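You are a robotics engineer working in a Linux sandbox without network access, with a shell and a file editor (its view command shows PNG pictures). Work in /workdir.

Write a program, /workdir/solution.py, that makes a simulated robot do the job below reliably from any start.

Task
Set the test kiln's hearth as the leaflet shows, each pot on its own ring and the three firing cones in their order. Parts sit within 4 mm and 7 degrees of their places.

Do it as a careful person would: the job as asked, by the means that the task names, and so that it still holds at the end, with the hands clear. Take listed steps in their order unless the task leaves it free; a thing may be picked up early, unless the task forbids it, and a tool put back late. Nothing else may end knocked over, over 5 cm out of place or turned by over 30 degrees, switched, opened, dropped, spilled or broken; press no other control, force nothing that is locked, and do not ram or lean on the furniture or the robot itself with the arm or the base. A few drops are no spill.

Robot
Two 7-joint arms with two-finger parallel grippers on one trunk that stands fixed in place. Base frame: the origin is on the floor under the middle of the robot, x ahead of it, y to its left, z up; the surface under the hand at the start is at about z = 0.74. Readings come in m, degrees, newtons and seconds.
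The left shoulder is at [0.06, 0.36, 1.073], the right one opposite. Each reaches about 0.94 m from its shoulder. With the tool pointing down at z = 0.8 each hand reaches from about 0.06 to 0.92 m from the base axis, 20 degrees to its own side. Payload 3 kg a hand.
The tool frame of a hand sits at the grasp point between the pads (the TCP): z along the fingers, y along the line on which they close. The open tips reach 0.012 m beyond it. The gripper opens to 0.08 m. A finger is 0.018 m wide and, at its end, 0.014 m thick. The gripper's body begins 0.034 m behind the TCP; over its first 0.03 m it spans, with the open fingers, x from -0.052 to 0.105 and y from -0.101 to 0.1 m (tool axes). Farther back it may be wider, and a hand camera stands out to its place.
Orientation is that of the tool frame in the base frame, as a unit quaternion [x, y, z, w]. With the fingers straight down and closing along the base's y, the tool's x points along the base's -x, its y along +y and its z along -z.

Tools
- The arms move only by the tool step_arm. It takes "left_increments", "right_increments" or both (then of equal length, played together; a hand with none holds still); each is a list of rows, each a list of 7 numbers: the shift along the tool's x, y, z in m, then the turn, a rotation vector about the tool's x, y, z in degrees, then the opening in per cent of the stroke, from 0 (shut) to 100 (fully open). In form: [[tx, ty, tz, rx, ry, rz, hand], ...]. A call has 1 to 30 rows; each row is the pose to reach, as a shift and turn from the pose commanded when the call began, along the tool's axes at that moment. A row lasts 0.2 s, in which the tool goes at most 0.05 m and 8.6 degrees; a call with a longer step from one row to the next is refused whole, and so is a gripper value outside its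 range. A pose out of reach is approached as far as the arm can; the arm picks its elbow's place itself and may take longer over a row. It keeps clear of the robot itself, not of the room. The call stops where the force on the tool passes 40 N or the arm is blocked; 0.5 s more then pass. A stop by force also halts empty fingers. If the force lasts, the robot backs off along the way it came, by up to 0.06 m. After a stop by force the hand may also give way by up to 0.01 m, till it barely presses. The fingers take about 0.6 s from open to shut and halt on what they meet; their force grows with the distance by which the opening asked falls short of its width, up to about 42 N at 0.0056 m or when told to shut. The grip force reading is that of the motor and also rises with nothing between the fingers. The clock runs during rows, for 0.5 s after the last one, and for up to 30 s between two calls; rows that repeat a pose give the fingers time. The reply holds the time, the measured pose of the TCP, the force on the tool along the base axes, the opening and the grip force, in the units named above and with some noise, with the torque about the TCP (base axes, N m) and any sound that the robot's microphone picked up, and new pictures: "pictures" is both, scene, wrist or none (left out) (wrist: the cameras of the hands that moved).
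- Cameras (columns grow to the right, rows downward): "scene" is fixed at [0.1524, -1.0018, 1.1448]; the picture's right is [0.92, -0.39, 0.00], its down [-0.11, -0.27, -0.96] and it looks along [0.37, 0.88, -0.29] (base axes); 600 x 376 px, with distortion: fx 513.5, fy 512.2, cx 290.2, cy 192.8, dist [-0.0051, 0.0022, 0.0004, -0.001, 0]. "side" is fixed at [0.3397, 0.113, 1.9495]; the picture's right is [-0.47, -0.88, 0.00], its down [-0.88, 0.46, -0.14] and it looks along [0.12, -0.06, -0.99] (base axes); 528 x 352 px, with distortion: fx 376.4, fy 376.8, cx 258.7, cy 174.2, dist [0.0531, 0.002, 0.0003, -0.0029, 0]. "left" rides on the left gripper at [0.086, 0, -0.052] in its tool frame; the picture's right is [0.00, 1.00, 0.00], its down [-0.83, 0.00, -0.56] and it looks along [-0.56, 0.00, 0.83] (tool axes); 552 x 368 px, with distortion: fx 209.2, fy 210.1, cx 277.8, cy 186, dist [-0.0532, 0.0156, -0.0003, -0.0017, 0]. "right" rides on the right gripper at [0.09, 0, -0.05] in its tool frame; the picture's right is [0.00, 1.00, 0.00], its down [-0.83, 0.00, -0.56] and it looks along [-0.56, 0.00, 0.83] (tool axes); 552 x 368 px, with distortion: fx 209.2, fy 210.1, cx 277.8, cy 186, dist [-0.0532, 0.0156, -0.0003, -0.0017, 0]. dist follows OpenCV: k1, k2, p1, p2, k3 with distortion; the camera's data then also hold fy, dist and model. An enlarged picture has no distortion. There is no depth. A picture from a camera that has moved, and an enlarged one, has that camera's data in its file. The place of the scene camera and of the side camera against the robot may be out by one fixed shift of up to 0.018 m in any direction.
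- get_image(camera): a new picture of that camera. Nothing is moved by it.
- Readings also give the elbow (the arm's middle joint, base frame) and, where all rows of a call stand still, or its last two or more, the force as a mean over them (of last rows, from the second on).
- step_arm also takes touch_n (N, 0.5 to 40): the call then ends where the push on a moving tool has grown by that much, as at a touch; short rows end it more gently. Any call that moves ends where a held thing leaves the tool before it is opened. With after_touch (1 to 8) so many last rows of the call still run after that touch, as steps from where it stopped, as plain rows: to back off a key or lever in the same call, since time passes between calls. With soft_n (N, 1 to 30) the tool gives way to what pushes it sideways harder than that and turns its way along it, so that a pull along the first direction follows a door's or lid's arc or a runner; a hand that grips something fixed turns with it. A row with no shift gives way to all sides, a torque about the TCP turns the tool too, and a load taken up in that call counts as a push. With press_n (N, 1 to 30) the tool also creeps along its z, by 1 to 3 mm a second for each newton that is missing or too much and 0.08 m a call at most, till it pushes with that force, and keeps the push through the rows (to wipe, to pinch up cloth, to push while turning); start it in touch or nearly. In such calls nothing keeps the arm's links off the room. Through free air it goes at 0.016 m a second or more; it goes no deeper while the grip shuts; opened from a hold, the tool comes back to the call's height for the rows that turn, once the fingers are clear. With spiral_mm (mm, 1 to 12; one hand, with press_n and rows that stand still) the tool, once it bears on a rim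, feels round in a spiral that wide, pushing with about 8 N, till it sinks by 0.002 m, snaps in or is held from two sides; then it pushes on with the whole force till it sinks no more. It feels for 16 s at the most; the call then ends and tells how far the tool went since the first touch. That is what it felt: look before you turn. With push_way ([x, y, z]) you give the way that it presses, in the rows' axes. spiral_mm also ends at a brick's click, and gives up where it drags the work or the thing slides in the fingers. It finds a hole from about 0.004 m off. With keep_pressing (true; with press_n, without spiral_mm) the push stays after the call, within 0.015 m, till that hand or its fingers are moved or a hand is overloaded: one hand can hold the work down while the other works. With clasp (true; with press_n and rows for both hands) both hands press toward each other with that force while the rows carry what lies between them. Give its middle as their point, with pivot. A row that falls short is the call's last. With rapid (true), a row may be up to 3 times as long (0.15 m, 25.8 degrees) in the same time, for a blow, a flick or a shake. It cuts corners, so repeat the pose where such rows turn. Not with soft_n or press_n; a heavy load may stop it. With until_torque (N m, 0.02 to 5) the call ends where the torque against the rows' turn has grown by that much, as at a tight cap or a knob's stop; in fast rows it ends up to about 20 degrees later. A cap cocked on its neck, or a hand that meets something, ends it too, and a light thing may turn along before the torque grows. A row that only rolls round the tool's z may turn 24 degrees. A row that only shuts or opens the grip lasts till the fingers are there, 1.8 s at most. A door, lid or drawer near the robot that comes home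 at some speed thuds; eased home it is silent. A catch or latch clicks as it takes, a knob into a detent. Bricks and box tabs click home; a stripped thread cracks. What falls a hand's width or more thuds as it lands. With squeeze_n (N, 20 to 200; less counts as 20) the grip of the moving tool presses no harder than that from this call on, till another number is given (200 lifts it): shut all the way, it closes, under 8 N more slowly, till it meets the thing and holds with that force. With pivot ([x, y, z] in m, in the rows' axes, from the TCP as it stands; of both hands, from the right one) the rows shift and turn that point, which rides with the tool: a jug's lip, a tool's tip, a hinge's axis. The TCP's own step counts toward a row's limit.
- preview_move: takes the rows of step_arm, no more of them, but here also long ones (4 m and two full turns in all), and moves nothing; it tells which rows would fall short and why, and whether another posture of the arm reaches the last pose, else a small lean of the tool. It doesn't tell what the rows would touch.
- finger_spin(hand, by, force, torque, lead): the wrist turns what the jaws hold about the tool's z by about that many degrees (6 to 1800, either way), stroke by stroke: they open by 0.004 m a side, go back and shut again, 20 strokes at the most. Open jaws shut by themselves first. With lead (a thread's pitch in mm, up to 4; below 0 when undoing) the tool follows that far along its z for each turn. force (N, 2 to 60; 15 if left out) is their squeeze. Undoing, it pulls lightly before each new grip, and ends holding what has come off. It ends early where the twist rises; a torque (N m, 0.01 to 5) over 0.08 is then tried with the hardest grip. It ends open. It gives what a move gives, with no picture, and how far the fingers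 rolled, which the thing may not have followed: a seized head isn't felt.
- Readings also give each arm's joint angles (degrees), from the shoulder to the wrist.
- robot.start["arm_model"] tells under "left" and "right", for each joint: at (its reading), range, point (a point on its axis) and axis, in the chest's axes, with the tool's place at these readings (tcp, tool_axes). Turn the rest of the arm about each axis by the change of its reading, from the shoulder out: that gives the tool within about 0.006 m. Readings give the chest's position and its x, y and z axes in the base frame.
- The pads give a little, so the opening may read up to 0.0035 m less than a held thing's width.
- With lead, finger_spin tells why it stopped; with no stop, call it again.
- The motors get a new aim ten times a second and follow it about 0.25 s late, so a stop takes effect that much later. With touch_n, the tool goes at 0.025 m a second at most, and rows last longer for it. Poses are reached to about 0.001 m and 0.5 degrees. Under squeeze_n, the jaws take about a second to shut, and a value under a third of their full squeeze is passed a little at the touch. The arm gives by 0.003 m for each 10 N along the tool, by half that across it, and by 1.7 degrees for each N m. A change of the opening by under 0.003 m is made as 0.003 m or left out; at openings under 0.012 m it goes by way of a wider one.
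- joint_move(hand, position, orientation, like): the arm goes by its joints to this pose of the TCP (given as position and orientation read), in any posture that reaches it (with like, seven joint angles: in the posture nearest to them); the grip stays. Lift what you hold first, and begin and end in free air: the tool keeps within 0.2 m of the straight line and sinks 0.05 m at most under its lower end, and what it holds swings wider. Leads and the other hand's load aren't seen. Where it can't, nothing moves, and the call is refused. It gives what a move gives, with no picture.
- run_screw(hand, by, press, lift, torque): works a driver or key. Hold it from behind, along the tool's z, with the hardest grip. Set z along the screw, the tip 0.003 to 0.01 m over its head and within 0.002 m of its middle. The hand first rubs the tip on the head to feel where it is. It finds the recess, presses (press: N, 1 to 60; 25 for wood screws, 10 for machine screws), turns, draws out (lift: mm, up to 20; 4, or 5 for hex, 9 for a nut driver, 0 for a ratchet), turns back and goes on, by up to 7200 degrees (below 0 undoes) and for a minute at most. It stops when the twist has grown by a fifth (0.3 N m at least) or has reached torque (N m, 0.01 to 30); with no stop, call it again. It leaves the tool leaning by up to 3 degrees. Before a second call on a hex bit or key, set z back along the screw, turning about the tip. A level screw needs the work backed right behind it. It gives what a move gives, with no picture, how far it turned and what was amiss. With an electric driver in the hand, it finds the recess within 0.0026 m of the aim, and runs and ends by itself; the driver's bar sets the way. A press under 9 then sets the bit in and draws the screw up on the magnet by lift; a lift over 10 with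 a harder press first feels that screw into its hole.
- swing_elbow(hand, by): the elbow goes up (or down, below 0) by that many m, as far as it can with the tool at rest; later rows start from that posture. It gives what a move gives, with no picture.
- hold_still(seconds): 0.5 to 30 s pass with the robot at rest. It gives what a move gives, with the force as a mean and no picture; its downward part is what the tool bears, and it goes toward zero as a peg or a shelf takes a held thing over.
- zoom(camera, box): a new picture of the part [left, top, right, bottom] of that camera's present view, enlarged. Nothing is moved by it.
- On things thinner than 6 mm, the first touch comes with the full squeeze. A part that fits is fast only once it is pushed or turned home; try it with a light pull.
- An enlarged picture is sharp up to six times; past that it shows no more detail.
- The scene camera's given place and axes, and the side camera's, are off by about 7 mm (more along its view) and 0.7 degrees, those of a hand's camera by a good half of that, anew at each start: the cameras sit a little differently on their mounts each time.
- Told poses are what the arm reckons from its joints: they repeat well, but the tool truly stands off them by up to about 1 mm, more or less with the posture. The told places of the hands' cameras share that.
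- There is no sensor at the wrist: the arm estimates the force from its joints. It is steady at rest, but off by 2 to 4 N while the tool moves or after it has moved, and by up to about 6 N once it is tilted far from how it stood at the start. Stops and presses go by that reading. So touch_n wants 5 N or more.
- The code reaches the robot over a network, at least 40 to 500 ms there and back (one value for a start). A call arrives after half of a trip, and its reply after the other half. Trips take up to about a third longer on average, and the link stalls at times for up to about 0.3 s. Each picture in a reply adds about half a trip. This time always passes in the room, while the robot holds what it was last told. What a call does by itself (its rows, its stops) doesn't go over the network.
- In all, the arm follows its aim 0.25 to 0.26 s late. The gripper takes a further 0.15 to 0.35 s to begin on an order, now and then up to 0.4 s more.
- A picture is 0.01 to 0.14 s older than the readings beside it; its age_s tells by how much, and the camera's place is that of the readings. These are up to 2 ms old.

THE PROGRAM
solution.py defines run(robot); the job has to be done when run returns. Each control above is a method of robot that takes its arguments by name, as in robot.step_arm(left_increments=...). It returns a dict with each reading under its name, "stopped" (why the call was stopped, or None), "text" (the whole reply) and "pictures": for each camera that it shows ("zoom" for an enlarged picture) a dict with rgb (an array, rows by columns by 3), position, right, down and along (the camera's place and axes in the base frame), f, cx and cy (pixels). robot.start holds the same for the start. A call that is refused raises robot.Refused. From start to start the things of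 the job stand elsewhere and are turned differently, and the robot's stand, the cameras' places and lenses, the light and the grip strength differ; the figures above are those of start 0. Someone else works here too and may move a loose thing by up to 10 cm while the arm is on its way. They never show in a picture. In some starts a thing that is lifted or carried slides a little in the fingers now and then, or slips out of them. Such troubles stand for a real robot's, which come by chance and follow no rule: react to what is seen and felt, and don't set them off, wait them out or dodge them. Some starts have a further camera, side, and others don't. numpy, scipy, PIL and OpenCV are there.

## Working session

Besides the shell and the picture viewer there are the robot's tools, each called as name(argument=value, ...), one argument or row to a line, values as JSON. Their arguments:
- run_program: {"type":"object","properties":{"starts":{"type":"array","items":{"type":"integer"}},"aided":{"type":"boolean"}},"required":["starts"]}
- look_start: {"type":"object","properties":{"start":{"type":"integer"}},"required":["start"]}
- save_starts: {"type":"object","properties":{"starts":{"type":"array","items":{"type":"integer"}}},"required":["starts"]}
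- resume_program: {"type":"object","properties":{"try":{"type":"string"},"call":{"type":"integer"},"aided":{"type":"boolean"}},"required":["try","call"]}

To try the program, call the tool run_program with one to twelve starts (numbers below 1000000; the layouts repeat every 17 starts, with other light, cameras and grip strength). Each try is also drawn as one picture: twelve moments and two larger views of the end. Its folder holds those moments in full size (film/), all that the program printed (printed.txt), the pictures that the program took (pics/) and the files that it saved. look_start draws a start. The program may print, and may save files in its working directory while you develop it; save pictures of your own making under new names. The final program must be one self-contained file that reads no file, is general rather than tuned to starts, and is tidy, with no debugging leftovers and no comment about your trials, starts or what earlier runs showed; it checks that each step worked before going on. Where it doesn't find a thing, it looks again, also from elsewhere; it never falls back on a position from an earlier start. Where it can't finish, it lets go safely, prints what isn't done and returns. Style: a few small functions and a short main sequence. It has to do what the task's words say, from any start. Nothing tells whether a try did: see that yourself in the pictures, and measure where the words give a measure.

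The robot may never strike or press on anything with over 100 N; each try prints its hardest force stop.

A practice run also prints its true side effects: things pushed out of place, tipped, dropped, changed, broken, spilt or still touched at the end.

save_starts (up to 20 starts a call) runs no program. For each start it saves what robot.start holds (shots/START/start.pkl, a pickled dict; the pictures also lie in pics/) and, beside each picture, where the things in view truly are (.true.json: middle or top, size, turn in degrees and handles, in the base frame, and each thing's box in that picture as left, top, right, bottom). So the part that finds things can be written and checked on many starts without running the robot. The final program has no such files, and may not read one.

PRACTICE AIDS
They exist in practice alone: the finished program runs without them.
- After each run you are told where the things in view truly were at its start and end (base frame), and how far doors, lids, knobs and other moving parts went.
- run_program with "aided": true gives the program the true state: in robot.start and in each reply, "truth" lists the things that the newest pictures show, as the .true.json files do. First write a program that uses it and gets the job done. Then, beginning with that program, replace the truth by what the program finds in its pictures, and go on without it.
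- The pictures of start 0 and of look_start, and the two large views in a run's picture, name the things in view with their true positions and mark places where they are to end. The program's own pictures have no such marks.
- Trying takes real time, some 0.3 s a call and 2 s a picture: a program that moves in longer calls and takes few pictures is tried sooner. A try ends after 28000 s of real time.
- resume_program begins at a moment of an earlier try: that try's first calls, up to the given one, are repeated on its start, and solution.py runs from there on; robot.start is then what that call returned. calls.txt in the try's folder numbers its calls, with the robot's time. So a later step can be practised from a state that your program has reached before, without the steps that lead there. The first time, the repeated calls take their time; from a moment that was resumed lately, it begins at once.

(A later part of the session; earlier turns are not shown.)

```bash
cd /workdir && ls && wc -l src/*.py && cat dev/mk.sh && cat src/a_model.py src/b_vision.py
```

```text
__pycache__
dev
pics
runs
shots
solution.py
src
start0
  195 src/a_model.py
  309 src/b_vision.py
  174 src/c_arm.py
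  218 src/d_plan.py
   98 src/e_survey.py
  139 src/f_work.py
  303 src/g_parts.py
   13 src/z_main.py
 1449 total
#!/bin/bash
cd /workdir; cat src/[a-z]_*.py dev/rec.py $@ > solution.py; python3 -m py_compile solution.py && wc -l solution.py
"""Sets the test kiln's hearth: props, pots, shelves, cone holder and cones, in the leaflet's order."""
import itertools
from contextlib import suppress
from dataclasses import dataclass, field, replace
from functools import cache

import cv2
import numpy as np
from scipy.ndimage import gaussian_filter1d
from scipy.optimize import least_squares
from scipy.spatial.transform import Rotation

MM = 0.001
BENCH = 0.74
UP = np.array([0.0, 0.0, 1.0])


def turn(axis, degrees):
    return Rotation.from_euler(axis, degrees, degrees=True).as_matrix()


def spin(vector):
    return Rotation.from_rotvec(vector).as_matrix()


def unit(vector):
    return vector / (np.linalg.norm(vector) + 1e-12)


def wrap(angle, period=360):
    return (angle + period / 2) % period - period / 2


def compass(count):
    angles = np.arange(count) * 2 * np.pi / count
    return np.c_[np.cos(angles), np.sin(angles)]


def oblong(half_x, half_y):
    return np.array([(half_x, half_y), (-half_x, half_y), (-half_x, -half_y), (half_x, -half_y)], float)


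def circle(x, y, radius):
    return (x, y) + radius * compass(32)


def border(x, y, half_x, half_y):
    corners = (x, y) + oblong(half_x, half_y)
    return np.concatenate([np.linspace(a, b, 12, endpoint=False) for a, b in zip(corners, np.roll(corners, -1, 0))])


# ---------------------------------------------------------------- the parts

@dataclass(eq=False)
class Shape:
    """A stack of cross-sections (height, scale of the corners, rounding radius), in mm."""
    sections: list
    corners: np.ndarray = field(default_factory=lambda: np.zeros((1, 2)))
    period: int = 0                                # the turn after which it looks the same; 0 if round
    rims: list = field(default_factory=list)       # edges on its top face
    lines: list = field(default_factory=list)      # lines painted on its top face
    holes: list = field(default_factory=list)      # where other parts go into it

    def __post_init__(self):
        ways = compass(48)
        outermost = self.corners[np.argmax(ways @ self.corners.T, 1)]
        self.loops = MM * np.array([np.c_[scale * outermost + radius * ways, np.full(len(ways), z)]
                                    for z, scale, radius in self.sections])
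        self.height, self.flat = self.loops[-1, 0, 2], self.period >= 180
        self.radius = np.linalg.norm(self.loops[..., :2], axis=2).max()

    def tilted(self, degrees, roll=0):
        """Its pose on level ground when it is tipped by that much, with its middle over the origin."""
        axes = turn('y', -degrees) @ turn('z', roll)
        return Pose(-axes[:, 2] * (1, 1, 0) * self.height / 2 - (self.loops @ axes[2]).min() * UP, axes)


def prop_shape(body):
    return Shape([(0, 0, 15), (body - 1.4, 0, 15), (body, 0, 6.5), (body + 13.6, 0, 6.5), (body + 18.7, 0, 4)])


def slab(half_x, half_y, height, period, rims=(), lines=(), holes=()):
    return Shape([(0, 1, 0), (height, 1, 0)], oblong(half_x, half_y), period, rims, lines, holes)


PINS = [(60, -78), (60, 78), (-60, 0)]
BACK_RING, LEFT_RING, RIGHT_RING = RINGS = [(46, 0), (-44, 64), (-44, -64)]
JAR_RING, HOLDER_FRAME = (-22, 50), (0, -40)
CONE_HOLES, CONE_COLOURS = [(0, 26), (0, 0), (0, -26)], ('pink', 'yellow', 'green')
RACK_HOLES = [(0, 46.8), (0, 0), (0, -46.8)]
CONE_FOOT = 5 * MM

RING_LINES = [circle(*ring, 25.2) for ring in RINGS]
SHELF_RIMS = [circle(*pin, 8) for pin in PINS] + [border(0, 0, 82, 100)]
HEARTH = slab(100, 114, 40, 360, lines=RING_LINES)
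MIDDLE_SHELF = slab(82, 100, 8, 360, SHELF_RIMS, RING_LINES)
TOP_SHELF = slab(82, 100, 8, 360, SHELF_RIMS, [circle(*JAR_RING, 25.2), border(*HOLDER_FRAME, 19.45, 41.4)])
HOLDER = slab(16, 39, 18, 180, [circle(*hole, 9.64) for hole in CONE_HOLES] + [border(0, 0, 16, 39)], holes=CONE_HOLES)
RACK = slab(17, 65, 18, 180, [circle(*hole, 10.2) for hole in RACK_HOLES] + [border(0, 0, 17, 65)], holes=RACK_HOLES)
STAND = slab(41, 50, 35, 180)
TALL_PROP, SHORT_PROP = prop_shape(88), prop_shape(60)
BOTTLE = Shape([(0, 9.2, 8.1), (9, 12.4, 6.3), (42.7, 12.4, 6.3), (46, 10.5, 7.7), (62.7, 0, 8.7), (68.2, 0, 8.7),
                (74.7, 0, 10.5), (76, 0, 9.6)], oblong(1, 1), 90)
CUP = Shape([(0, 0, 17.7), (15.5, 0, 23.3), (23, 0, 24.3), (46, 0, 24.9)], rims=[circle(0, 0, 24.9), circle(0, 0, 20.7)])
JAR = Shape([(0, 0, 18.9), (14.3, 0, 23.9), (29.9, 0, 23.9), (38, 0, 20.9)], rims=[circle(0, 0, 17.1)], holes=[(0, 0)])
LID = Shape([(0, 0, 15), (7.2, 0, 15), (7.2, 0, 22.9), (9.5, 0, 22.9), (13, 0, 6.5), (26, 0, 6.5)])
CONE = Shape([(0, 9.2, 0), (60, 3.2, 0)], compass(3), 120)

# Log colour against the bench's blue: (red - green, green - blue, brightness), then the spread of each.
COLOURS = {
    'bench': ((0.00, 0.00, -0.1), (0.05, 0.05, 0.45)),
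    'white': ((0.22, 0.22, 0.2), (0.04, 0.04, 0.60)),
    'brick': ((0.29, 0.30, 0.4), (0.04, 0.04, 0.45)),
    'tan': ((0.31, 0.39, 0.0), (0.06, 0.06, 0.50)),
    'brown': ((0.57, 0.58, -0.5), (0.10, 0.13, 0.45)),
    'black': ((0.50, 0.30, -1.35), (0.12, 0.11, 0.28)),
    'shade': ((0.35, 0.12, -1.9), (0.25, 0.12, 0.25)),
    'green': ((-0.09, 0.42, -0.25), (0.08, 0.12, 0.55)),
    'blue': ((-0.17, -0.22, -0.5), (0.07, 0.07, 0.50)),
    'red': ((1.10, 0.45, -1.0), (0.22, 0.15, 0.55)),
    'yellow': ((0.44, 1.00, -0.5), (0.12, 0.25, 0.65)),
    'pink': ((0.62, 0.13, -0.15), (0.12, 0.07, 0.40)),
}
ALSO_LOOKS = {'tan': {'brick': 0.6}, 'brick': {'tan': 0.6}, 'white': {'brick': 0.3}, 'black': {'shade': 0.8},
              'brown': {'black': 0.4, 'shade': 0.4}, 'red': {'shade': 0.5, 'black': 0.2}, 'yellow': {'shade': 0.4}}


@dataclass(eq=False)
class Pose:
    at: np.ndarray = field(default_factory=lambda: np.zeros(3))
    axes: np.ndarray = field(default_factory=lambda: np.eye(3))

    def __matmul__(self, other):
        return Pose(self.world(other.at), self.axes @ other.axes)

    def __add__(self, shift):
        return Pose(self.at + shift, self.axes)

    def inverse(self):
        return Pose(-self.at @ self.axes, self.axes.T)

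    def world(self, points):
        return self.at + points @ self.axes.T

    @property
    def upright(self):
        return self.axes[2, 2] > 0.99

    @property
    def fallen(self):
        return self.axes[2, 2] < 0.6

    @property
    def yaw(self):
        return np.degrees(np.arctan2(self.axes[1, 0], self.axes[0, 0]))


@dataclass(eq=False)
class Thing(Pose):
    """A part; its place is the middle of its underside."""
    name: str = ''
    shape: Shape = None
    colour: str = ''

    @property
    def middle(self):
        return self.spot((0, 0), self.shape.height / 2)

    @property
    def shelf(self):
        return self.shape in (MIDDLE_SHELF, TOP_SHELF)

    @property
    def points(self):
        return self.world(self.shape.loops.reshape(-1, 3))

    def spot(self, xy, z=None):
        """A point given in mm on its top face (or at the height z), in the base frame."""
        return self.world(np.array([xy[0] * MM, xy[1] * MM, self.shape.height if z is None else z]))

    def moved(self, pose):
        return Thing(pose.at, pose.axes, self.name, self.shape, self.colour)

    def set(self, pose):
        self.at, self.axes = pose.at, pose.axes


def part(name, shape, colour):
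    return Thing(name=name, shape=shape, colour=colour)


def turned(axis, degrees):
    return Pose(axes=turn(axis, degrees))


# ---------------------------------------------------------------- seeing

SEARCH_YAWS = {0: [0], 90: range(0, 90, 15), 120: range(0, 120, 15), 180: range(-90, 90, 6), 360: range(-45, 46, 3)}


@dataclass
class Lens:
    """What is learnt about a hand's camera, for all its pictures."""
    mount: np.ndarray = field(default_factory=lambda: np.zeros(9))         # its shift and turn, and its arm's offset
    bench: np.ndarray = None                                               # the tone in which it shows the bench


class View:
    """A hand camera's picture."""

    def __init__(self, picture, lens, hand_parts):
        self.picture, self.lens, self.mount, self.hand_parts = picture, lens, lens.mount, hand_parts
        u, _, v = np.linalg.svd(np.array([picture['right'], picture['down'], picture['along']], float).T)
        self.told_axes = u @ v
        self.rgb = cv2.GaussianBlur(picture['rgb'].astype(np.float32), (0, 0), 0.7)
        self.likeness = {}

    @property
    def eye(self):
        return self.picture['position'] + self.told_axes @ self.mount[:3] + self.mount[6:]

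    def project(self, points):
        local = (points - self.eye) @ (self.told_axes @ spin(self.mount[3:6]))
        x, y = (np.clip(local[..., k] / np.maximum(local[..., 2], 1e-3), -4, 4) for k in (0, 1))
        k1, k2, p1, p2, _ = self.picture.get('dist', [0] * 5)
        r = np.minimum(x * x + y * y, 3)
        gain = 1 + k1 * r + k2 * r * r
        x, y = x * gain + 2 * p1 * x * y + p2 * (r + 2 * x * x), y * gain + p1 * (r + 2 * y * y) + 2 * p2 * x * y
        f = self.picture['f']
        return np.stack([self.picture['cx'] + f * x, self.picture['cy'] + self.picture.get('fy', f) * y], -1)

    def scale(self, point):
        """Pixels per metre at that point."""
        return self.picture['f'] / max((point - self.eye) @ self.told_axes[:, 2], 0.02)

    def clear(self, things=()):
        """1 where neither the hand nor one of these things is in the way."""
        mask = np.ones(self.rgb.shape[:2], np.float32)
        for solid in self.hand_parts + [thing.world(pair) for thing in things for pair in frusta(thing.shape)]:
            cv2.fillConvexPoly(mask, cv2.convexHull(self.project(solid).round().astype(np.int32)), 0)
        return cv2.erode(mask, np.ones((3, 3)))

    def like(self, colour):
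        """How likely each pixel is to have that colour."""
        if not self.likeness:
            r, g, b = np.log(self.rgb + 12).transpose(2, 0, 1)
            tone = np.dstack([r - g, g - b, (r + g + b) / 3])
            if self.lens.bench is None:
                blueness = -tone[..., 0] - tone[..., 1]
                self.lens.bench = np.median(tone[np.abs(blueness - np.percentile(blueness, 92)) < 0.05], 0)
            tone -= self.lens.bench
            odds = {name: np.exp(-0.5 * (((tone - mean) / spread) ** 2).sum(2)) for name, (mean, spread) in COLOURS.items()}
            total = sum(odds.values()) + 1e-3
            for name, value in odds.items():
                value = value + sum(weight * odds[other] for other, weight in ALSO_LOOKS.get(name, {}).items())
                self.likeness[name] = (value / total).astype(np.float32)
            line = cv2.morphologyEx(g, cv2.MORPH_BLACKHAT, np.ones((7, 7)))
            self.likeness['line'] = np.clip(line / 0.15, 0, 1)
        return self.likeness[colour]

    def coloured(self, thing, colour, known):
        """The share of that colour in the picture where the thing should be; nan if it is mostly out of sight."""
        hiding = [other for other in known if hides(other, thing, self)]
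        shown = self.clear(hiding) - self.clear(hiding + [thing])
        whole = cv2.contourArea(cv2.convexHull(self.project(thing.points).astype(np.float32)))
        return (self.like(colour) * shown).sum() / shown.sum() if shown.sum() > 0.4 * whole + 30 else np.nan


def frusta(shape):
    return [np.r_[low, high] for low, high in zip(shape.loops, shape.loops[1:])]


def sample(image, pixels):
    return cv2.remap(image, pixels.astype(np.float32), None, cv2.INTER_LINEAR)


def plan_view(views, masks, colour, grid, z):
    """The views laid over each other on the plane at height z: the colour's summed likeness and the number of views."""
    points = np.dstack([grid, np.full(grid.shape[:2], z)])
    total = sum(sample(np.dstack([view.like(colour) * mask, mask]), view.project(points)) for view, mask in zip(views, masks))
    return total[..., 0], total[..., 1]


def cuts(thing):
    """Level cuts through the thing: the height of each and its outline about the thing's place."""
    loops = thing.shape.loops
    starts, ends = (thing.world(np.r_[along, around].reshape(-1, 3))
                    for along, around in ((loops[:-1], loops), (loops[1:], np.roll(loops, 1, 1))))
    low, high = np.sort([starts[:, 2], ends[:, 2]], 0)
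    shares = [0.999] if thing.shape.flat and thing.upright else [0.08, 0.3, 0.5, 0.72, 0.94]
    for z in low.min() + (high.max() - low.min()) * np.array(shares):
        a, b = (points[(low < z) & (z <= high)] for points in (starts, ends))
        crossings = a + (b - a) * ((z - a[:, 2]) / (b - a)[:, 2])[:, None]
        yield z, cv2.convexHull((crossings - thing.at)[:, :2].astype(np.float32))[:, 0]


def stencils(thing, cut, yaw, cell, half):
    """Patterns (colour, sign, cells) that the thing leaves in the plan view at the height of that cut."""
    def drawn(loops, width):
        cells = np.zeros((2 * half + 1,) * 2, np.float32)
        for loop in loops:
            corners = [(16 * (half + (loop @ turn('z', yaw)[:2, :2].T)[:, ::-1] / cell)).round().astype(np.int32)]
            cv2.polylines(cells, corners, True, 1, width, shift=4) if width else cv2.fillPoly(cells, corners, 1, shift=4)
        return cells
    shape, inside = thing.shape, drawn([cut], 0)
    around = cv2.dilate(inside, cv2.getStructuringElement(cv2.MORPH_ELLIPSE, (int(0.016 / cell) | 1,) * 2)) - inside
    if shape in (HOLDER, RACK) and thing.upright:
        holes = drawn([MM * rim for rim in shape.rims[:3]], 0)
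        return [(thing.colour, 1, inside - holes), (thing.colour, -0.5, around), (thing.colour, -0.5, holes)]
    patterns = [(thing.colour, 1, inside), (thing.colour, -0.7, around)]
    if shape.lines:
        patterns += [('line', 2, drawn([MM * line for line in shape.lines], 2)), ('line', -2, inside)]
    return patterns


def search(thing, views, span, known=(), cell=0.003):
    """Slides and turns the thing on its level, within span. Returns where it best explains the views' colours."""
    levels, foot = list(cuts(thing)), thing.points[:, 2].min()
    known = [other for other in known if not (thing.shape is CONE and other.shape.holes)]
    masks = [view.clear([other for other in known if other.points[:, 2].max() > foot + 0.002]) for view in views]
    half = int((max(np.linalg.norm(cut, axis=1).max() for _, cut in levels) + 0.012) / cell)
    xs, ys = (thing.at[k] + cell * np.arange(-n, n + 1) for k, n in enumerate((np.array(span) / cell).astype(int) + half))
    grid = np.stack(np.meshgrid(xs, ys, indexing='ij'), -1)
    places = grid[half:-half, half:-half]
    places = np.dstack([places, np.full(places.shape[:2], thing.at[2])])
    yaws = SEARCH_YAWS[thing.shape.period] if thing.upright else range(0, 360, 12)
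    scores = np.zeros((len(yaws), *places.shape[:2]))
    for z, cut in levels:
        plans = {colour: plan_view(views, masks, colour, grid, z) for colour in [thing.colour] + ['line'] * bool(thing.shape.lines)}
        for k, yaw in enumerate(yaws):
            for colour, sign, cells in stencils(thing, cut, yaw, cell, half):
                likeness, seen = (cv2.matchTemplate(layer, cells / cells.sum(), cv2.TM_CCORR) for layer in plans[colour])
                scores[k] += sign * likeness / (seen + 0.15) / len(levels)
    for other in known:
        scores[:, gaps(places + 0.003 * UP, other) < 0.002] = -1
    found = []
    while len(found) < 5 and scores.max() > (0.45 * found[0][0] if found else 0.03):
        k, i, j = np.unravel_index(scores.argmax(), scores.shape)
        found.append((scores[k, i, j], thing.moved(Pose(places[i, j], turn('z', yaws[k]) @ thing.axes))))
        scores[:, np.linalg.norm(places - places[i, j], axis=2) < 0.016] = -1
    return found


def find(thing, poses, views, span, known=()):
    """Sets the thing to where colours and edges show it, resting as in one of the poses and within span of it.
    Returns whether there is such a place."""
    guesses = sorted((guess for pose in poses for guess in search(thing.moved(pose), views, span, known)), key=lambda g: -g[0])
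    best = 0
    for score, guess in guesses[:6 + len(poses)]:
        square = np.isclose(guess.axes[2, 2], round(guess.axes[2, 2]))        # it stands or lies flat, and doesn't lean
        merit = 0.7 * score + 0.1 * square
        share = fit(guess, views, leeway(guess) if square else (5, 5, 4, 10, 10, 10), known)
        if share > 0.55 and merit + share > best:
            best = merit + share
            thing.set(guess)
    return best


def leeway(thing):
    """How far a resting thing may be off where it is expected: shifts in mm, then turns in degrees."""
    return (5, 5, 0, 0, 0, 10 * bool(thing.shape.period or not thing.upright))


def gaps(points, thing):
    """How far each point is from the thing and from the space under it."""
    local = (points - thing.at) @ thing.axes
    corner = np.abs(thing.shape.loops[..., :2]).max((0, 1))
    if thing.shape.flat:
        aside = np.linalg.norm(np.maximum(np.abs(local[..., :2]) - corner, 0), axis=-1)
    else:
        aside = np.maximum(np.linalg.norm(local[..., :2], axis=-1) - thing.shape.radius, 0)
    return np.hypot(aside, np.maximum(local[..., 2] - thing.shape.height, 0))


def outline(thing, view):
    """Points of the thing (in its own frame) that lie on its silhouette, with the picture's normals there."""
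    solids = frusta(thing.shape)
    step = min(view.scale(thing.at) * 0.002 * (1 + 20 * thing.shape.radius), 25)
    hulls, points, normals, owners = [], [], [], []
    for k, solid in enumerate(solids):
        pixels = view.project(thing.world(solid)).astype(np.float32)
        order = cv2.convexHull(pixels, returnPoints=False)[:, 0]
        order = np.r_[order, order[0]]
        hulls.append(pixels[order])
        sides = np.diff(hulls[-1], axis=0)
        run = np.r_[0, np.cumsum(np.linalg.norm(sides, axis=1))]
        stops = np.arange(step / 2, run[-1], step)
        side = sides[np.searchsorted(run, stops) - 1]
        points.append(np.stack([np.interp(stops, run, solid[order, axis]) for axis in range(3)], 1))
        normals.append(np.c_[side[:, 1], -side[:, 0]] / np.linalg.norm(side, axis=1)[:, None])
        owners += [k] * len(stops)
    points, normals = np.concatenate(points), np.concatenate(normals)
    pixels = view.project(thing.world(points)) + 0.5 * normals
    shown = [all(k == owner or cv2.pointPolygonTest(hull, tuple(pixel), False) < 0 for k, hull in enumerate(hulls))
             for pixel, owner in zip(pixels, owners)]
    return points[shown], normals[shown]


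def features(thing, view):
    """Silhouette, rims and painted lines: points in the thing's frame, normals in the picture, and which are lines."""
    shape, eye, loops = thing.shape, thing.inverse().world(view.eye), []
    if thing.upright or eye[2] > shape.height:
        loops = [np.c_[MM * loop, np.full(len(loop), shape.height)] for loop in (*shape.rims, *shape.lines)]
    elif eye[2] < 0 and not shape.period:
        loops = shape.loops[:1]
    found = [] if shape.flat and thing.upright else [(*outline(thing, view), False)]
    for k, points in enumerate(loops):
        pixels = view.project(thing.world(points))
        along = np.roll(pixels, -1, 0) - np.roll(pixels, 1, 0)
        normals = np.c_[along[:, 1], -along[:, 0]] / (np.linalg.norm(along, axis=1)[:, None] + 1e-9)
        found.append((points, normals, k >= len(loops) - len(shape.lines)))
    return (np.concatenate([f[0] for f in found]), np.concatenate([f[1] for f in found]),
            np.concatenate([np.full(len(f[0]), f[2]) for f in found]))


class Trace:
    """How strongly the picture shows an edge or a line at each offset across each of a thing's features."""

    def __init__(self, thing, view, mask, reach, floor=0):
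        points, normals, painted = features(thing, view)
        pixels = view.project(thing.world(points))
        seen = (sample(mask, pixels[None])[0] > 0.99) & (thing.world(points)[:, 2] > floor)
        self.view, self.points, self.normals, self.pixels = view, points[seen], normals[seen], pixels[seen]
        self.scale = view.scale(thing.world(points.mean(0)))
        self.offsets = np.arange(-1, 1.001, 1 / 40) * (reach + 4 / self.scale)
        self.strength = np.zeros((seen.sum(), len(self.offsets)))
        if seen.any():
            colours = sample(view.rgb, self.pixels[:, None] + self.scale * self.offsets[:, None] * self.normals[:, None])
            pitch = self.offsets[1] - self.offsets[0]
            blur = max(0.8 / self.scale, reach / 12)
            slope = gaussian_filter1d(colours, blur / pitch, axis=1, order=1) * blur / pitch
            grey = slope.mean(2, keepdims=True)
            edge = np.linalg.norm(grey + 2.5 * (slope - grey), axis=2)
            blur = max(blur, 0.0007) / pitch
            line = gaussian_filter1d(colours[..., 1], blur, axis=1) - gaussian_filter1d(colours[..., 1], 2.5 * blur, axis=1)
            contrast = np.where(painted[seen, None], np.maximum(-line, 0), edge) / (colours.mean((1, 2))[:, None] + 30)
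            self.strength = contrast / (contrast + 0.05)

    def shifts(self, thing):
        """How far each feature has moved across itself, in metres, if the thing is there."""
        return ((self.view.project(thing.world(self.points)) - self.pixels) * self.normals).sum(1) / self.scale

    def score(self, shifts):
        index = np.rint((shifts - self.offsets[0]) / (self.offsets[1] - self.offsets[0])).astype(int)
        return self.strength[np.arange(len(self.points)), np.clip(index, 0, len(self.offsets) - 1)].sum(-1)

    def peaks(self):
        """The offset of the strongest near edge of each feature, and its strength."""
        rows = np.arange(len(self.points))
        crest = (self.strength > np.roll(self.strength, 1, 1)) & (self.strength >= np.roll(self.strength, -1, 1))
        merit = (self.strength * crest * np.exp(-2 * (self.offsets / self.offsets[-1]) ** 2))[:, 1:-1]
        k = merit.argmax(1) + 1
        before, top, after = (self.strength[rows, k + j] for j in (-1, 0, 1))
        between = np.clip(0.5 * (before - after) / np.minimum(before - 2 * top + after, -1e-9), -1, 1)
        return self.offsets[k] + between * (self.offsets[1] - self.offsets[0]), top * crest[rows, k]


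def nudged(thing, twist, frame):
    """The thing after a small shift and turn in that frame."""
    return thing.moved(frame @ Pose(twist[:3], spin(twist[3:])) @ frame.inverse() @ thing)


def fit(thing, views, play, known=(), frame=None):
    """Lays the thing's edges on those in the views. play bounds the shift (mm) and turn (degrees) about the
    frame's axes. Returns the share of its features that were found."""
    frame = frame or Pose(thing.middle)
    play = np.r_[MM * np.array(play[:3], float), np.radians(play[3:])]
    masks = [view.clear([other for other in known if hides(other, thing, view)]) for view in views]
    floor = max((other.spot((0, 0))[2] - 0.001 for other in known if other.shape.holes and not gaps(thing.at, other)), default=0)
    draws = np.random.default_rng(0).uniform(-1, 1, (3000, 6))
    lever = thing.shape.radius if thing.upright else thing.shape.height / 2
    state, share = np.zeros(6), 0
    for width in (1, 0.3, 0.1, 0, 0, 0):
        here = nudged(thing, state * play, frame)
        reach = max(1.2 * width * (play[:3].max() + play[3:].max() * lever), 0.001)
        traces = [trace for trace in (Trace(here, view, mask, reach, floor) for view, mask in zip(views, masks)) if len(trace.points)]
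        if sum(len(trace.points) for trace in traces) < 12:
            return 0
        slopes = [np.array([trace.shifts(nudged(thing, (state + 0.01 * unit) * play, frame)) for unit in np.eye(6)]) / 0.01
                  for trace in traces]
        if width:
            tries = width * draws
            scores = sum(trace.score(tries @ slope) for trace, slope in zip(traces, slopes))
            state = state + tries[np.argmax(scores * (1 - 0.03 * ((state + tries) ** 2 * (play > 0)).sum(1)))]
            continue
        offsets, strength = (np.concatenate(part) for part in zip(*(trace.peaks() for trace in traces)))
        noise = np.concatenate([np.full(len(trace.points), 0.0002 + 0.3 / trace.scale) for trace in traces])
        slope, step = np.concatenate(slopes, 1).T / noise[:, None], np.zeros(6)
        for _ in range(5):
            misfit = offsets / noise - slope @ step
            weights = strength / (1 + misfit ** 2)
            step = np.linalg.solve(slope.T * weights @ slope + 4 * np.eye(6), slope.T * weights @ (offsets / noise) - 4 * state)
        state, share = state + step, np.mean((np.abs(misfit) < 2) & (strength > 0.25))
    thing.set(nudged(thing, state * play, frame))
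    return share


def hides(other, thing, view):
    """Whether the other thing may stand between the camera and the thing."""
    nearer = np.linalg.norm((other.at - view.eye)[:2]) < np.linalg.norm((thing.at - view.eye)[:2]) + 0.02
    own, its = thing.points[:, 2], other.points[:, 2]
    return its.min() > max(own.max() - 0.015, own.min() + 0.002) or (nearer and its.max() > own.min() + 0.02)
```

```bash
cd /workdir && cat src/c_arm.py src/d_plan.py
```

```text
# ---------------------------------------------------------------- moving

DOWN = np.diag([-1.0, 1.0, -1.0])
SIDES = {'left': 1, 'right': -1}
WIDE_OPEN = 0.08
UPPER_ARM, FOREARM = 0.327, 0.393


class Trouble(Exception):
    """A step did not work."""


class Blocked(Trouble):
    """An arm met something on its way."""

    def __init__(self, arm, why):
        super().__init__(f'the {arm.side} arm was stopped: {why}')
        self.arm, self.pose = arm, arm.pose


class Lost(Trouble):
    """A part is not where it was thought to be."""

    def __init__(self, thing, how):
        super().__init__(f'the {thing.name} {how}')
        self.thing = thing


def pointing(at, yaw=0, lean=0):
    """A tool pose with the fingers down, turned by yaw and leaning toward that yaw."""
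    return Pose(np.array(at, float), turn('z', yaw) @ turn('y', -lean) @ DOWN)


def block(xs, ys, zs):
    return MM * np.array(list(itertools.product(xs, ys, zs)), float)


def hand_outline(opening):
    """Convex solids in the tool frame that cover what a hand's camera sees of its own hand."""
    half = opening / 2 / MM
    solids = [block((-30, 30), (-104, 104), (-44, -34))]
    for s in (1, -1):
        solids.append(block((-10, 10), (s * (half - 1), s * (half + 16)), (-7, 13)))
        solids.append(np.r_[block((-11, 11), (s * (half + 3), s * (half + 18)), [-6]),
                            block((-13, 13), (s * half, s * (half + 29)), (-36, -22))])
    return solids


class Arm:
    def __init__(self, robot, side):
        self.robot, self.side, self.sign = robot, side, SIDES[side]
        self.reading = robot.start
        self.shoulder = np.array(robot.start['chest position']) + robot.start['arm_model'][side]['point'][0]
        self.grip, self.load = WIDE_OPEN, None
        self.lens = Lens()
        camera, back = robot.start['pictures'][side], self.pose.inverse()
        self.camera = dict(camera, position=back.world(np.array(camera['position'])),
                           **{key: back.axes @ camera[key] for key in ('right', 'down', 'along')})

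    @property
    def pose(self):
        return Pose(self.reading[self.side + '_position'] + self.lens.mount[6:],
                    Rotation.from_quat(self.reading[self.side + '_orientation']).as_matrix())

    @property
    def opening(self):
        return self.reading[self.side + '_opening']

    def bearing(self, at):
        return np.degrees(np.arctan2(*(at - self.shoulder)[1::-1]))

    def forearm(self, pose):
        """With the tool at this pose and the elbow up: the wrist joint's place, the way back along the forearm,
        and the way to the side on which the forearm runs past the wrist."""
        along = pose.axes[:, 2]
        flange = pose.at - 0.207 * along
        back = direct = unit(self.shoulder - flange)
        for _ in range(2):
            way = back + 0.3 * direct
            inward = unit(way - way @ along * along)
            wrist = flange + 0.088 * inward
            line, span = unit(self.shoulder - wrist), np.linalg.norm(self.shoulder - wrist)
            rise = np.arccos(min((span ** 2 + FOREARM ** 2 - UPPER_ARM ** 2) / (2 * span * FOREARM), 1)) + 0.21
            back = np.cos(rise) * line + np.sin(rise) * unit(UP - line[2] * line)
        return wrist, back, self.sign * np.cross(inward, along)

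    def stretch(self, pose):
        """The distance from shoulder to wrist."""
        return np.linalg.norm(self.forearm(pose)[0] - self.shoulder)

    def unwound(self, pose):
        """The pose as (x, y, z, tilt about x, tilt about y, yaw), the yaw counted within the wrist's range."""
        axis = np.cross(pose.axes[:, 2], UP)
        tilt = unit(axis) * np.arctan2(np.linalg.norm(axis), -pose.axes[2, 2])
        ahead = spin(-tilt) @ -pose.axes[:, 0]
        middle = self.bearing(pose.at) - 45 * self.sign
        return np.r_[pose.at, np.degrees(tilt[:2]), middle + wrap(np.degrees(np.arctan2(ahead[1], ahead[0])) - middle)]

    def between(self, start, end, step):
        """Poses from start to end, at most step (m) apart and turning the way that the wrist allows."""
        a, b = self.unwound(start), self.unwound(end)
        count = int(max(np.linalg.norm((b - a)[:3]) / step, (np.linalg.norm((b - a)[3:5]) + abs(b - a)[5]) / min(7, 300 * step)))
        return [Pose(x[:3], spin(np.r_[np.radians(x[3:5]), 0]) @ turn('z', x[5]) @ DOWN) for x in np.linspace(a, b, count + 2)[1:]]

    def rows(self, poses, grips):
        steps = [self.pose.inverse() @ pose for pose in poses]
        return {self.side + '_increments': [
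            [*step.at.tolist(), *Rotation.from_matrix(step.axes).as_rotvec(degrees=True).tolist(), min(float(grip) / 0.0008, 100)]
            for step, grip in zip(steps, grips)]}

    def follow(self, poses, grips, **options):
        """Runs through the poses, one a row, with the load following. Only a touch that is felt for may end it early."""
        for first in range(0, len(poses), 24):
            start, self.grip = self.pose, grips[first:first + 24][-1]
            self.reading = self.robot.step_arm(**self.rows(poses[first:first + 24], grips[first:]), **options)
            stopped, load = self.reading['stopped'] or '', self.load
            if load:
                load.set(self.pose @ start.inverse() @ load)
                if self.opening < 0.002 or 'left the tool' in stopped:
                    self.load = None
                    raise Lost(load, 'slipped from the fingers')
            if stopped and 'touch_n' not in options:
                raise Blocked(self, stopped)
            if stopped:
                return

    def go(self, *stops, grip=None, step=0.04, **options):
        """Goes in straight lines through the stops."""
        path = [self.pose]
        for stop in stops:
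            path += self.between(path[-1], stop, step)
        self.follow(path[1:] + path[-1:], [self.grip if grip is None else grip] * len(path), **options)

    def settle(self, pose, within):
        """Comes down to the pose, again from a little higher while the hand ends up beside it."""
        for _ in range(4):
            self.go(pose + 0.005 * UP, pose, step=0.004)
            if np.linalg.norm((self.pose.at - pose.at)[:2]) < within:
                return

    def straighten(self):
        """Brings the elbow back into the upright plane through the hand, which stays where it is."""
        joints, bearing = self.reading[self.side + '_joint angles'], self.bearing(self.pose.at)
        if max(abs(joints[2]), abs(joints[4])) > 7:
            like = [-self.sign * bearing, -27, 0, 145, 0, 62, self.sign * (self.unwound(self.pose)[5] - bearing)]
            self.reading = self.robot.joint_move(hand=self.side, position=self.reading[self.side + '_position'],
                                                 orientation=self.reading[self.side + '_orientation'], like=like)

    def set_grip(self, opening, **options):
        self.load = None
        self.follow([self.pose] * 3, [opening] * 3, **options)

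    def can_reach(self, *stops):
        path = [self.pose]
        for stop in stops:
            path += self.between(path[-1], stop, 0.04)[::-12][::-1]
        try:
            return 'short' not in self.robot.preview_move(**self.rows(path[1:], [self.grip] * len(path)))['text']
        except self.robot.Refused:
            return True

    def look(self, at=None, radius=None):
        """A picture from this hand; enlarged, if given a place and the radius to be shown around it."""
        hand = [self.pose.world(solid) for solid in hand_outline(self.opening)]
        if at is None:
            return View(self.robot.get_image(camera=self.side)['pictures'][self.side], self.lens, hand)
        own, local = View(self.camera, self.lens, []), self.pose.inverse().world(at)
        size = np.array(self.camera['rgb'].shape[1::-1])
        half = size / 2 * np.clip(2 * radius * own.scale(local) / size[1], 1 / 6, 1)
        middle = np.clip(own.project(local), half, size - half)
        box = [int(edge) for edge in np.r_[middle - half, middle + half]]
        return View(self.robot.zoom(camera=self.side, box=box)['pictures']['zoom'], self.lens, hand)


# ---------------------------------------------------------------- keeping clear

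CELL, CORNER, CELLS = 0.0025, np.array([0.05, -1.0]), (560, 800)
MARGINS = {0.003: np.inf, 0.006: 4, 0.010: 2, 0.016: 1}           # the cost of coming that close to something


def shell(xs, ys, zs):
    points = block(xs, ys, zs)
    return points[((points == points.min(0)) | (points == points.max(0))).any(1)]


BALL = np.array([(*(np.cos(rise) * way), np.sin(rise)) for rise in np.radians([-80, -60, -40, -20, 0]) for way in compass(14)])
FOREARM_BALLS = MM * np.array([(0, -5, 66), (0, 40, 66), (0, 80, 66), (50, 82, 58), (100, 82, 55), (150, 70, 60),
                               (200, 35, 72), (250, 0, 75)])        # back from the wrist, aside, radius
PALM = np.r_[shell((-26, -13, 0, 13, 26), range(-90, 91, 9), (-34, -48, -62, -78, -95)),
             block((-24, -12, 0, 12, 24), (-101, 101), (-40, -52, -66, -80)),
             shell((-53, -40), (-16, -5, 5, 16), (-42, -55, -70)),
             block(range(36, 80, 9), (-6, 6), [-50]),
             shell(range(76, 117, 10), (-19, -6, 6, 19), range(-78, -35, 14)),
             [(*(0.058 * way), z) for way in compass(28) for z in np.arange(-0.26, -0.115, 0.02)]]


@cache
def finger_points(opening):
    half = opening / 2 / MM
    return np.concatenate([block((-9, -3, 3, 9), s * (half + np.array(ys)), [z]) for s in (1, -1) for z, ys in (
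        (12, (0, 7, 14)), (4, (0, 15)), (-4, (0, 16)), (-12, (6, 21)), (-20, (10, 19, 27)), (-28, (10, 27)))])


def arm_points(arm, pose):
    """Points on the palm, the wrist and the underside of the forearm."""
    wrist, back, aside = arm.forearm(pose)
    balls = wrist + FOREARM_BALLS[:, :2] @ (back, aside)
    return np.r_[pose.world(PALM), (balls[:, None] + FOREARM_BALLS[:, 2, None, None] * BALL).reshape(-1, 3)]


def surface(thing):
    """Points all over the thing, for clearance."""
    low, high = thing.shape.loops.min((0, 1)), thing.shape.loops.max((0, 1))
    underside = [(x, y, 0) for x in np.linspace(low[0], high[0], 12) for y in np.linspace(low[1], high[1], 14)]
    return np.r_[thing.points, thing.world(np.array(underside))]


def disc(radius, cell=CELL):
    return cv2.getStructuringElement(cv2.MORPH_ELLIPSE, (2 * round(radius / cell) + 1,) * 2)


class Relief:
    """The heights of the room and of the things in it, widened by each of the margins."""

    def __init__(self, room, things):
        heights = np.zeros(CELLS, np.float32)
        for solid in sorted((thing.world(pair) for thing in things for pair in frusta(thing.shape)), key=lambda s: s[:, 2].max()):
            corners = (16 * (solid[:, :2] - CORNER)[:, ::-1] / CELL).round().astype(np.int32)
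            cv2.fillConvexPoly(heights, cv2.convexHull(corners), solid[:, 2].max(), shift=4)
        self.widened = {margin: cv2.dilate(np.maximum(heights, room), disc(margin - CELL / 2)) for margin in MARGINS}

    def depth(self, points, margin):
        """How far the deepest of the points lies under the relief."""
        i, j = np.clip(np.rint((points[:, :2] - CORNER) / CELL), 0, np.array(CELLS) - 1).astype(int).T
        return (self.widened[margin][i, j] - points[:, 2]).max()

    def cost(self, arm, pose, opening):
        """How awkward the pose is for the arm; infinite if it is out of reach or touches something."""
        fingers = pose.world(finger_points(opening))
        if self.depth(fingers, min(MARGINS)) > -0.001 or np.linalg.norm(pose.at - 0.207 * pose.axes[:, 2] - arm.shoulder) > 0.8:
            return np.inf
        stretch, wound = arm.stretch(pose), arm.unwound(pose)
        twist = abs(wound[5] - arm.bearing(pose.at) + 45 * arm.sign) + 0.6 * min(np.linalg.norm(wound[3:5]), 45)
        if stretch > 0.712 or twist > 150:
            return np.inf
        cost = 100 * max(stretch - 0.68, 0) + 2 * max(stretch - 0.5, 0) + 0.03 * max(twist - 110, 0) + 0.002 * twist
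        for points, headroom in ((arm_points(arm, pose), 1), (fingers, 0)):
            cost += next((price for margin, price in MARGINS.items() if self.depth(points, margin) > -headroom * margin - 0.001), 0)
        return cost


# ---------------------------------------------------------------- choosing grasps

@dataclass
class Grip:
    tips: float                    # height of the finger tips on the part
    width: float                   # of the part there
    spare: float                   # how much wider the fingers open to take it
    yaws: tuple = (0,)             # of the hand against the part
    centre: tuple = (0, 0)         # between the fingers
    cost: float = 0


ANY_SIDE = tuple(range(0, 90, 15))
GRIPS = {
    TALL_PROP: [Grip(0.066, 0.030, 0.022)],
    SHORT_PROP: [Grip(0.038, 0.030, 0.022), Grip(0.046, 0.030, 0.012, cost=3)],
    BOTTLE: [Grip(0.062, 0.018, 0.022, ANY_SIDE), Grip(0.066, 0.018, 0.014, ANY_SIDE, cost=3)],
    CUP: [Grip(0.028, 0.048, 0.018), Grip(0.034, 0.048, 0.010, cost=3)],
    JAR: [Grip(0.012, 0.047, 0.018), Grip(0.019, 0.047, 0.010, cost=3)],
    LID: [Grip(0.0145, 0.013, 0.022)],
    HOLDER: [Grip(0.005, 0.0315, 0.018, (90,)),
             *(Grip(0.009, 0.0315, 0.010, (90,), (0, y), 2 + 100 * abs(y)) for y in (0, 0.022, -0.022)),
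             *(Grip(0.010, 0.0775, 0.0025, (0,), (x, 0), 9 + 200 * abs(x)) for x in (0, 0.008, -0.008))],
    CONE: [Grip(0.027, 0.0084, 0.012, (90, 270), (0.0014, 0)), Grip(0.039, 0.0072, 0.012, (90, 270), (0.0012, 0), 3)],
}
FALLEN_GRIPS = {
    TALL_PROP: [Grip(0.060, 0.030, 0.016), Grip(0.060, 0.030, 0.006, cost=3), Grip(0.030, 0.030, 0.010, cost=2),
                Grip(0.004, 0.030, 0.010, cost=4), Grip(0.090, 0.013, 0.006, cost=5)],
    SHORT_PROP: [Grip(0.037, 0.030, 0.016), Grip(0.037, 0.030, 0.006, cost=3), Grip(0.006, 0.030, 0.010, cost=3),
                 Grip(0.062, 0.013, 0.006, cost=4)],
    BOTTLE: [Grip(0.059, 0.018, 0.018, ANY_SIDE), Grip(0.020, 0.037, 0.012, cost=2)],
    CUP: [Grip(0.024, 0.048, 0.016), Grip(0.024, 0.048, 0.006, cost=3)],
    JAR: [Grip(0.014, 0.047, 0.016), Grip(0.014, 0.047, 0.006, cost=3)],
    LID: [Grip(-0.003, 0.0455, 0.014)],
    HOLDER: [Grip(-0.001, 0.0775, 0.0025, centre=(0.004, 0))],
    CONE: [Grip(0.028, 0.007, 0.016, centre=(0.0095, 0))],
}
RIGHTS = {TALL_PROP: 8, SHORT_PROP: 12, BOTTLE: 15, CUP: 26, JAR: 30, LID: 56, HOLDER: 40, CONE: 4}    # tilts from which it drops onto its foot
LEANS = (0, 8, -12, 16, 24, -24, 32, -36, 40)
SIDE_LEANS = sorted((sign * lean for lean in range(36, 150, 8) for sign in (-1, 1)), key=lambda lean: abs(abs(lean) - 68))
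ENGAGES = {TALL_PROP: 0.012, SHORT_PROP: 0.011, LID: 0.007, CONE: 0.013}        # how far it slides onto a pin or into a hole


@dataclass
class Plan:
    cost: float
    arm: Arm
    grip: Grip
    pick: Pose             # the tool in the part's frame when it is taken
    place: Pose            # the tool in the goal's frame when it is let go


def holding(grip, yaw, lean):
    """The tool in the part's frame, with the middle of the pads on the part's axis."""
    tool = pointing((*grip.centre, grip.tips + 0.0085 * np.abs(turn('y', lean)[0]).sum()), yaw, lean)
    return tool + -0.0035 * tool.axes[:, 2]


def easiest(arm, relief, pose, holds, opening):
    """The cheapest of the holds on a part in that pose, with its cost. The fingers should close on a level."""
    costs = [relief.cost(arm, tool, opening) + 6 * abs(tool.axes[2, 1]) for tool in (pose @ hold for hold in holds)]
    return min(costs), holds[np.argmin(costs)]


def plans(arms, relief, thing, goal):
    """The ways to take the thing and set it on the goal, best first. A fallen thing is taken from the side."""
    alike = [turned('z', angle) for angle in range(0, 360, thing.shape.period or 15)]
    plumb = goal.inverse() @ Pose(thing.moved(goal).middle)
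    ends, found = [plumb @ same @ plumb.inverse() for same in alike], []
    grips, leans = (FALLEN_GRIPS[thing.shape], SIDE_LEANS) if thing.fallen else (GRIPS[thing.shape], LEANS)
    for grip, lean, arm in itertools.product(grips, leans, arms):
        awkward = grip.cost + 0.08 * abs(abs(lean) - abs(leans[0])) + 0.5 * (lean < 0)
        if sum(plan.cost < awkward for plan in found) > 3:
            continue
        for yaw in grip.yaws:
            hold = holding(grip, yaw + 180 * (thing.fallen and lean > 0), lean)
            if hold.inverse().world(thing.shape.loops)[..., 2].min() < -0.031:             # it would meet the palm
                continue
            picking, pick = easiest(arm, relief, thing, [same @ hold for same in alike], grip.width + grip.spare)
            if picking < np.inf:
                placing, place = easiest(arm, relief, goal, [end @ hold for end in ends], grip.width + min(grip.spare, 0.012))
                if placing < np.inf:
                    found.append(Plan(awkward + picking + placing, arm, grip, pick, place))
    return sorted(found, key=lambda plan: plan.cost)


@dataclass
class ShelfPlan:
    cost: float
    arm: Arm
    slant: float           # of the fingers, away from the robot
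    hold: Pose             # the tool in the shelf's frame
    lane: np.ndarray = None        # points that the hand and the shelf sweep over


def hinged(y, degrees):
    """A turn about the line along x that runs through this y."""
    return Pose(np.array([0, y, 0])) @ turned('x', degrees) @ Pose(np.array([0, -y, 0]))


def shelf_holding(side, slant, offset):
    """The tool in a shelf's frame: level, with the finger tips 22 mm in from the edge at that side."""
    axes = turn('x', -90 * side) @ turn('y', -slant) @ DOWN
    return Pose(np.array([offset, side * 0.078, 0.004]) - 0.012 * axes[:, 2], axes)


def levering(shelf, plan):
    """Tool poses and openings that bring one finger under the shelf's edge and lever it up on its stand."""
    side, steeper, path = plan.arm.sign, 0.16 * plan.slant, []
    for lifted, slope, opening, back in ((0, 42, 0.08, 0.045), (0, 42, 0.08, 0), (5, 38, 0.066, 0), (10, 33, 0.047, 0),
                                         (15, 28, 0.03, 0), (21, 22, 0.016, 0)):
        early = 1 - lifted / 21
        tool = plan.hold + (0, -side * (0.007 - MM * steeper * early), opening / 2 - 0.004) + -back * plan.hold.axes[:, 2]
        path.append((shelf @ hinged(-0.05 * side, side * lifted) @ hinged(0.1 * side, side * (slope + steeper * early - lifted)) @ tool, opening))
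    return path


def landing(goal, side):
    """The shelf resting on the far prop, its held edge still a little high so that the palm clears the hearth."""
    return goal @ hinged(-0.078 * side, 3.5 * side)


def leaving(goal, plan):
    """Tool poses and openings that let the shelf down and draw the fingers off it."""
    side = plan.arm.sign
    tilted = goal @ hinged(0.1 * side, 12 * side) @ plan.hold + 0.008 * UP
    return [(pose, 0.038) for pose in (landing(goal, side) @ plan.hold, tilted, tilted + -0.035 * tilted.axes[:, 2])]


def shelf_plans(arm, room, things, shelf, goal):
    """The ways to take the shelf by its outer edge and lay it on the goal, best first."""
    relief, found = Relief(np.where(room > BENCH + 0.01, room, 0), things), []
    for slant, offset in itertools.product((0, 10, 18, 26, 34, 42), (-0.008, 0.004, 0.016)):
        plan = ShelfPlan(0.1 * slant + 50 * abs(offset - 0.004), arm, slant, shelf_holding(arm.sign, slant, offset))
        paths = levering(shelf, plan), leaving(goal, plan)
        plan.cost += sum(max(relief.cost(arm, pose, opening) for pose, opening in path) for path in paths)
        if plan.cost < np.inf:
            swept = [np.r_[arm_points(arm, pose), pose.world(finger_points(opening))] for pose, opening in sum(paths, [])]
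            plan.lane = np.concatenate(swept + [shelf.world(block(range(-87, 88, 6), range(-110, 111, 10), [-25]))])
            found.append(plan)
    return sorted(found, key=lambda plan: plan.cost)
```

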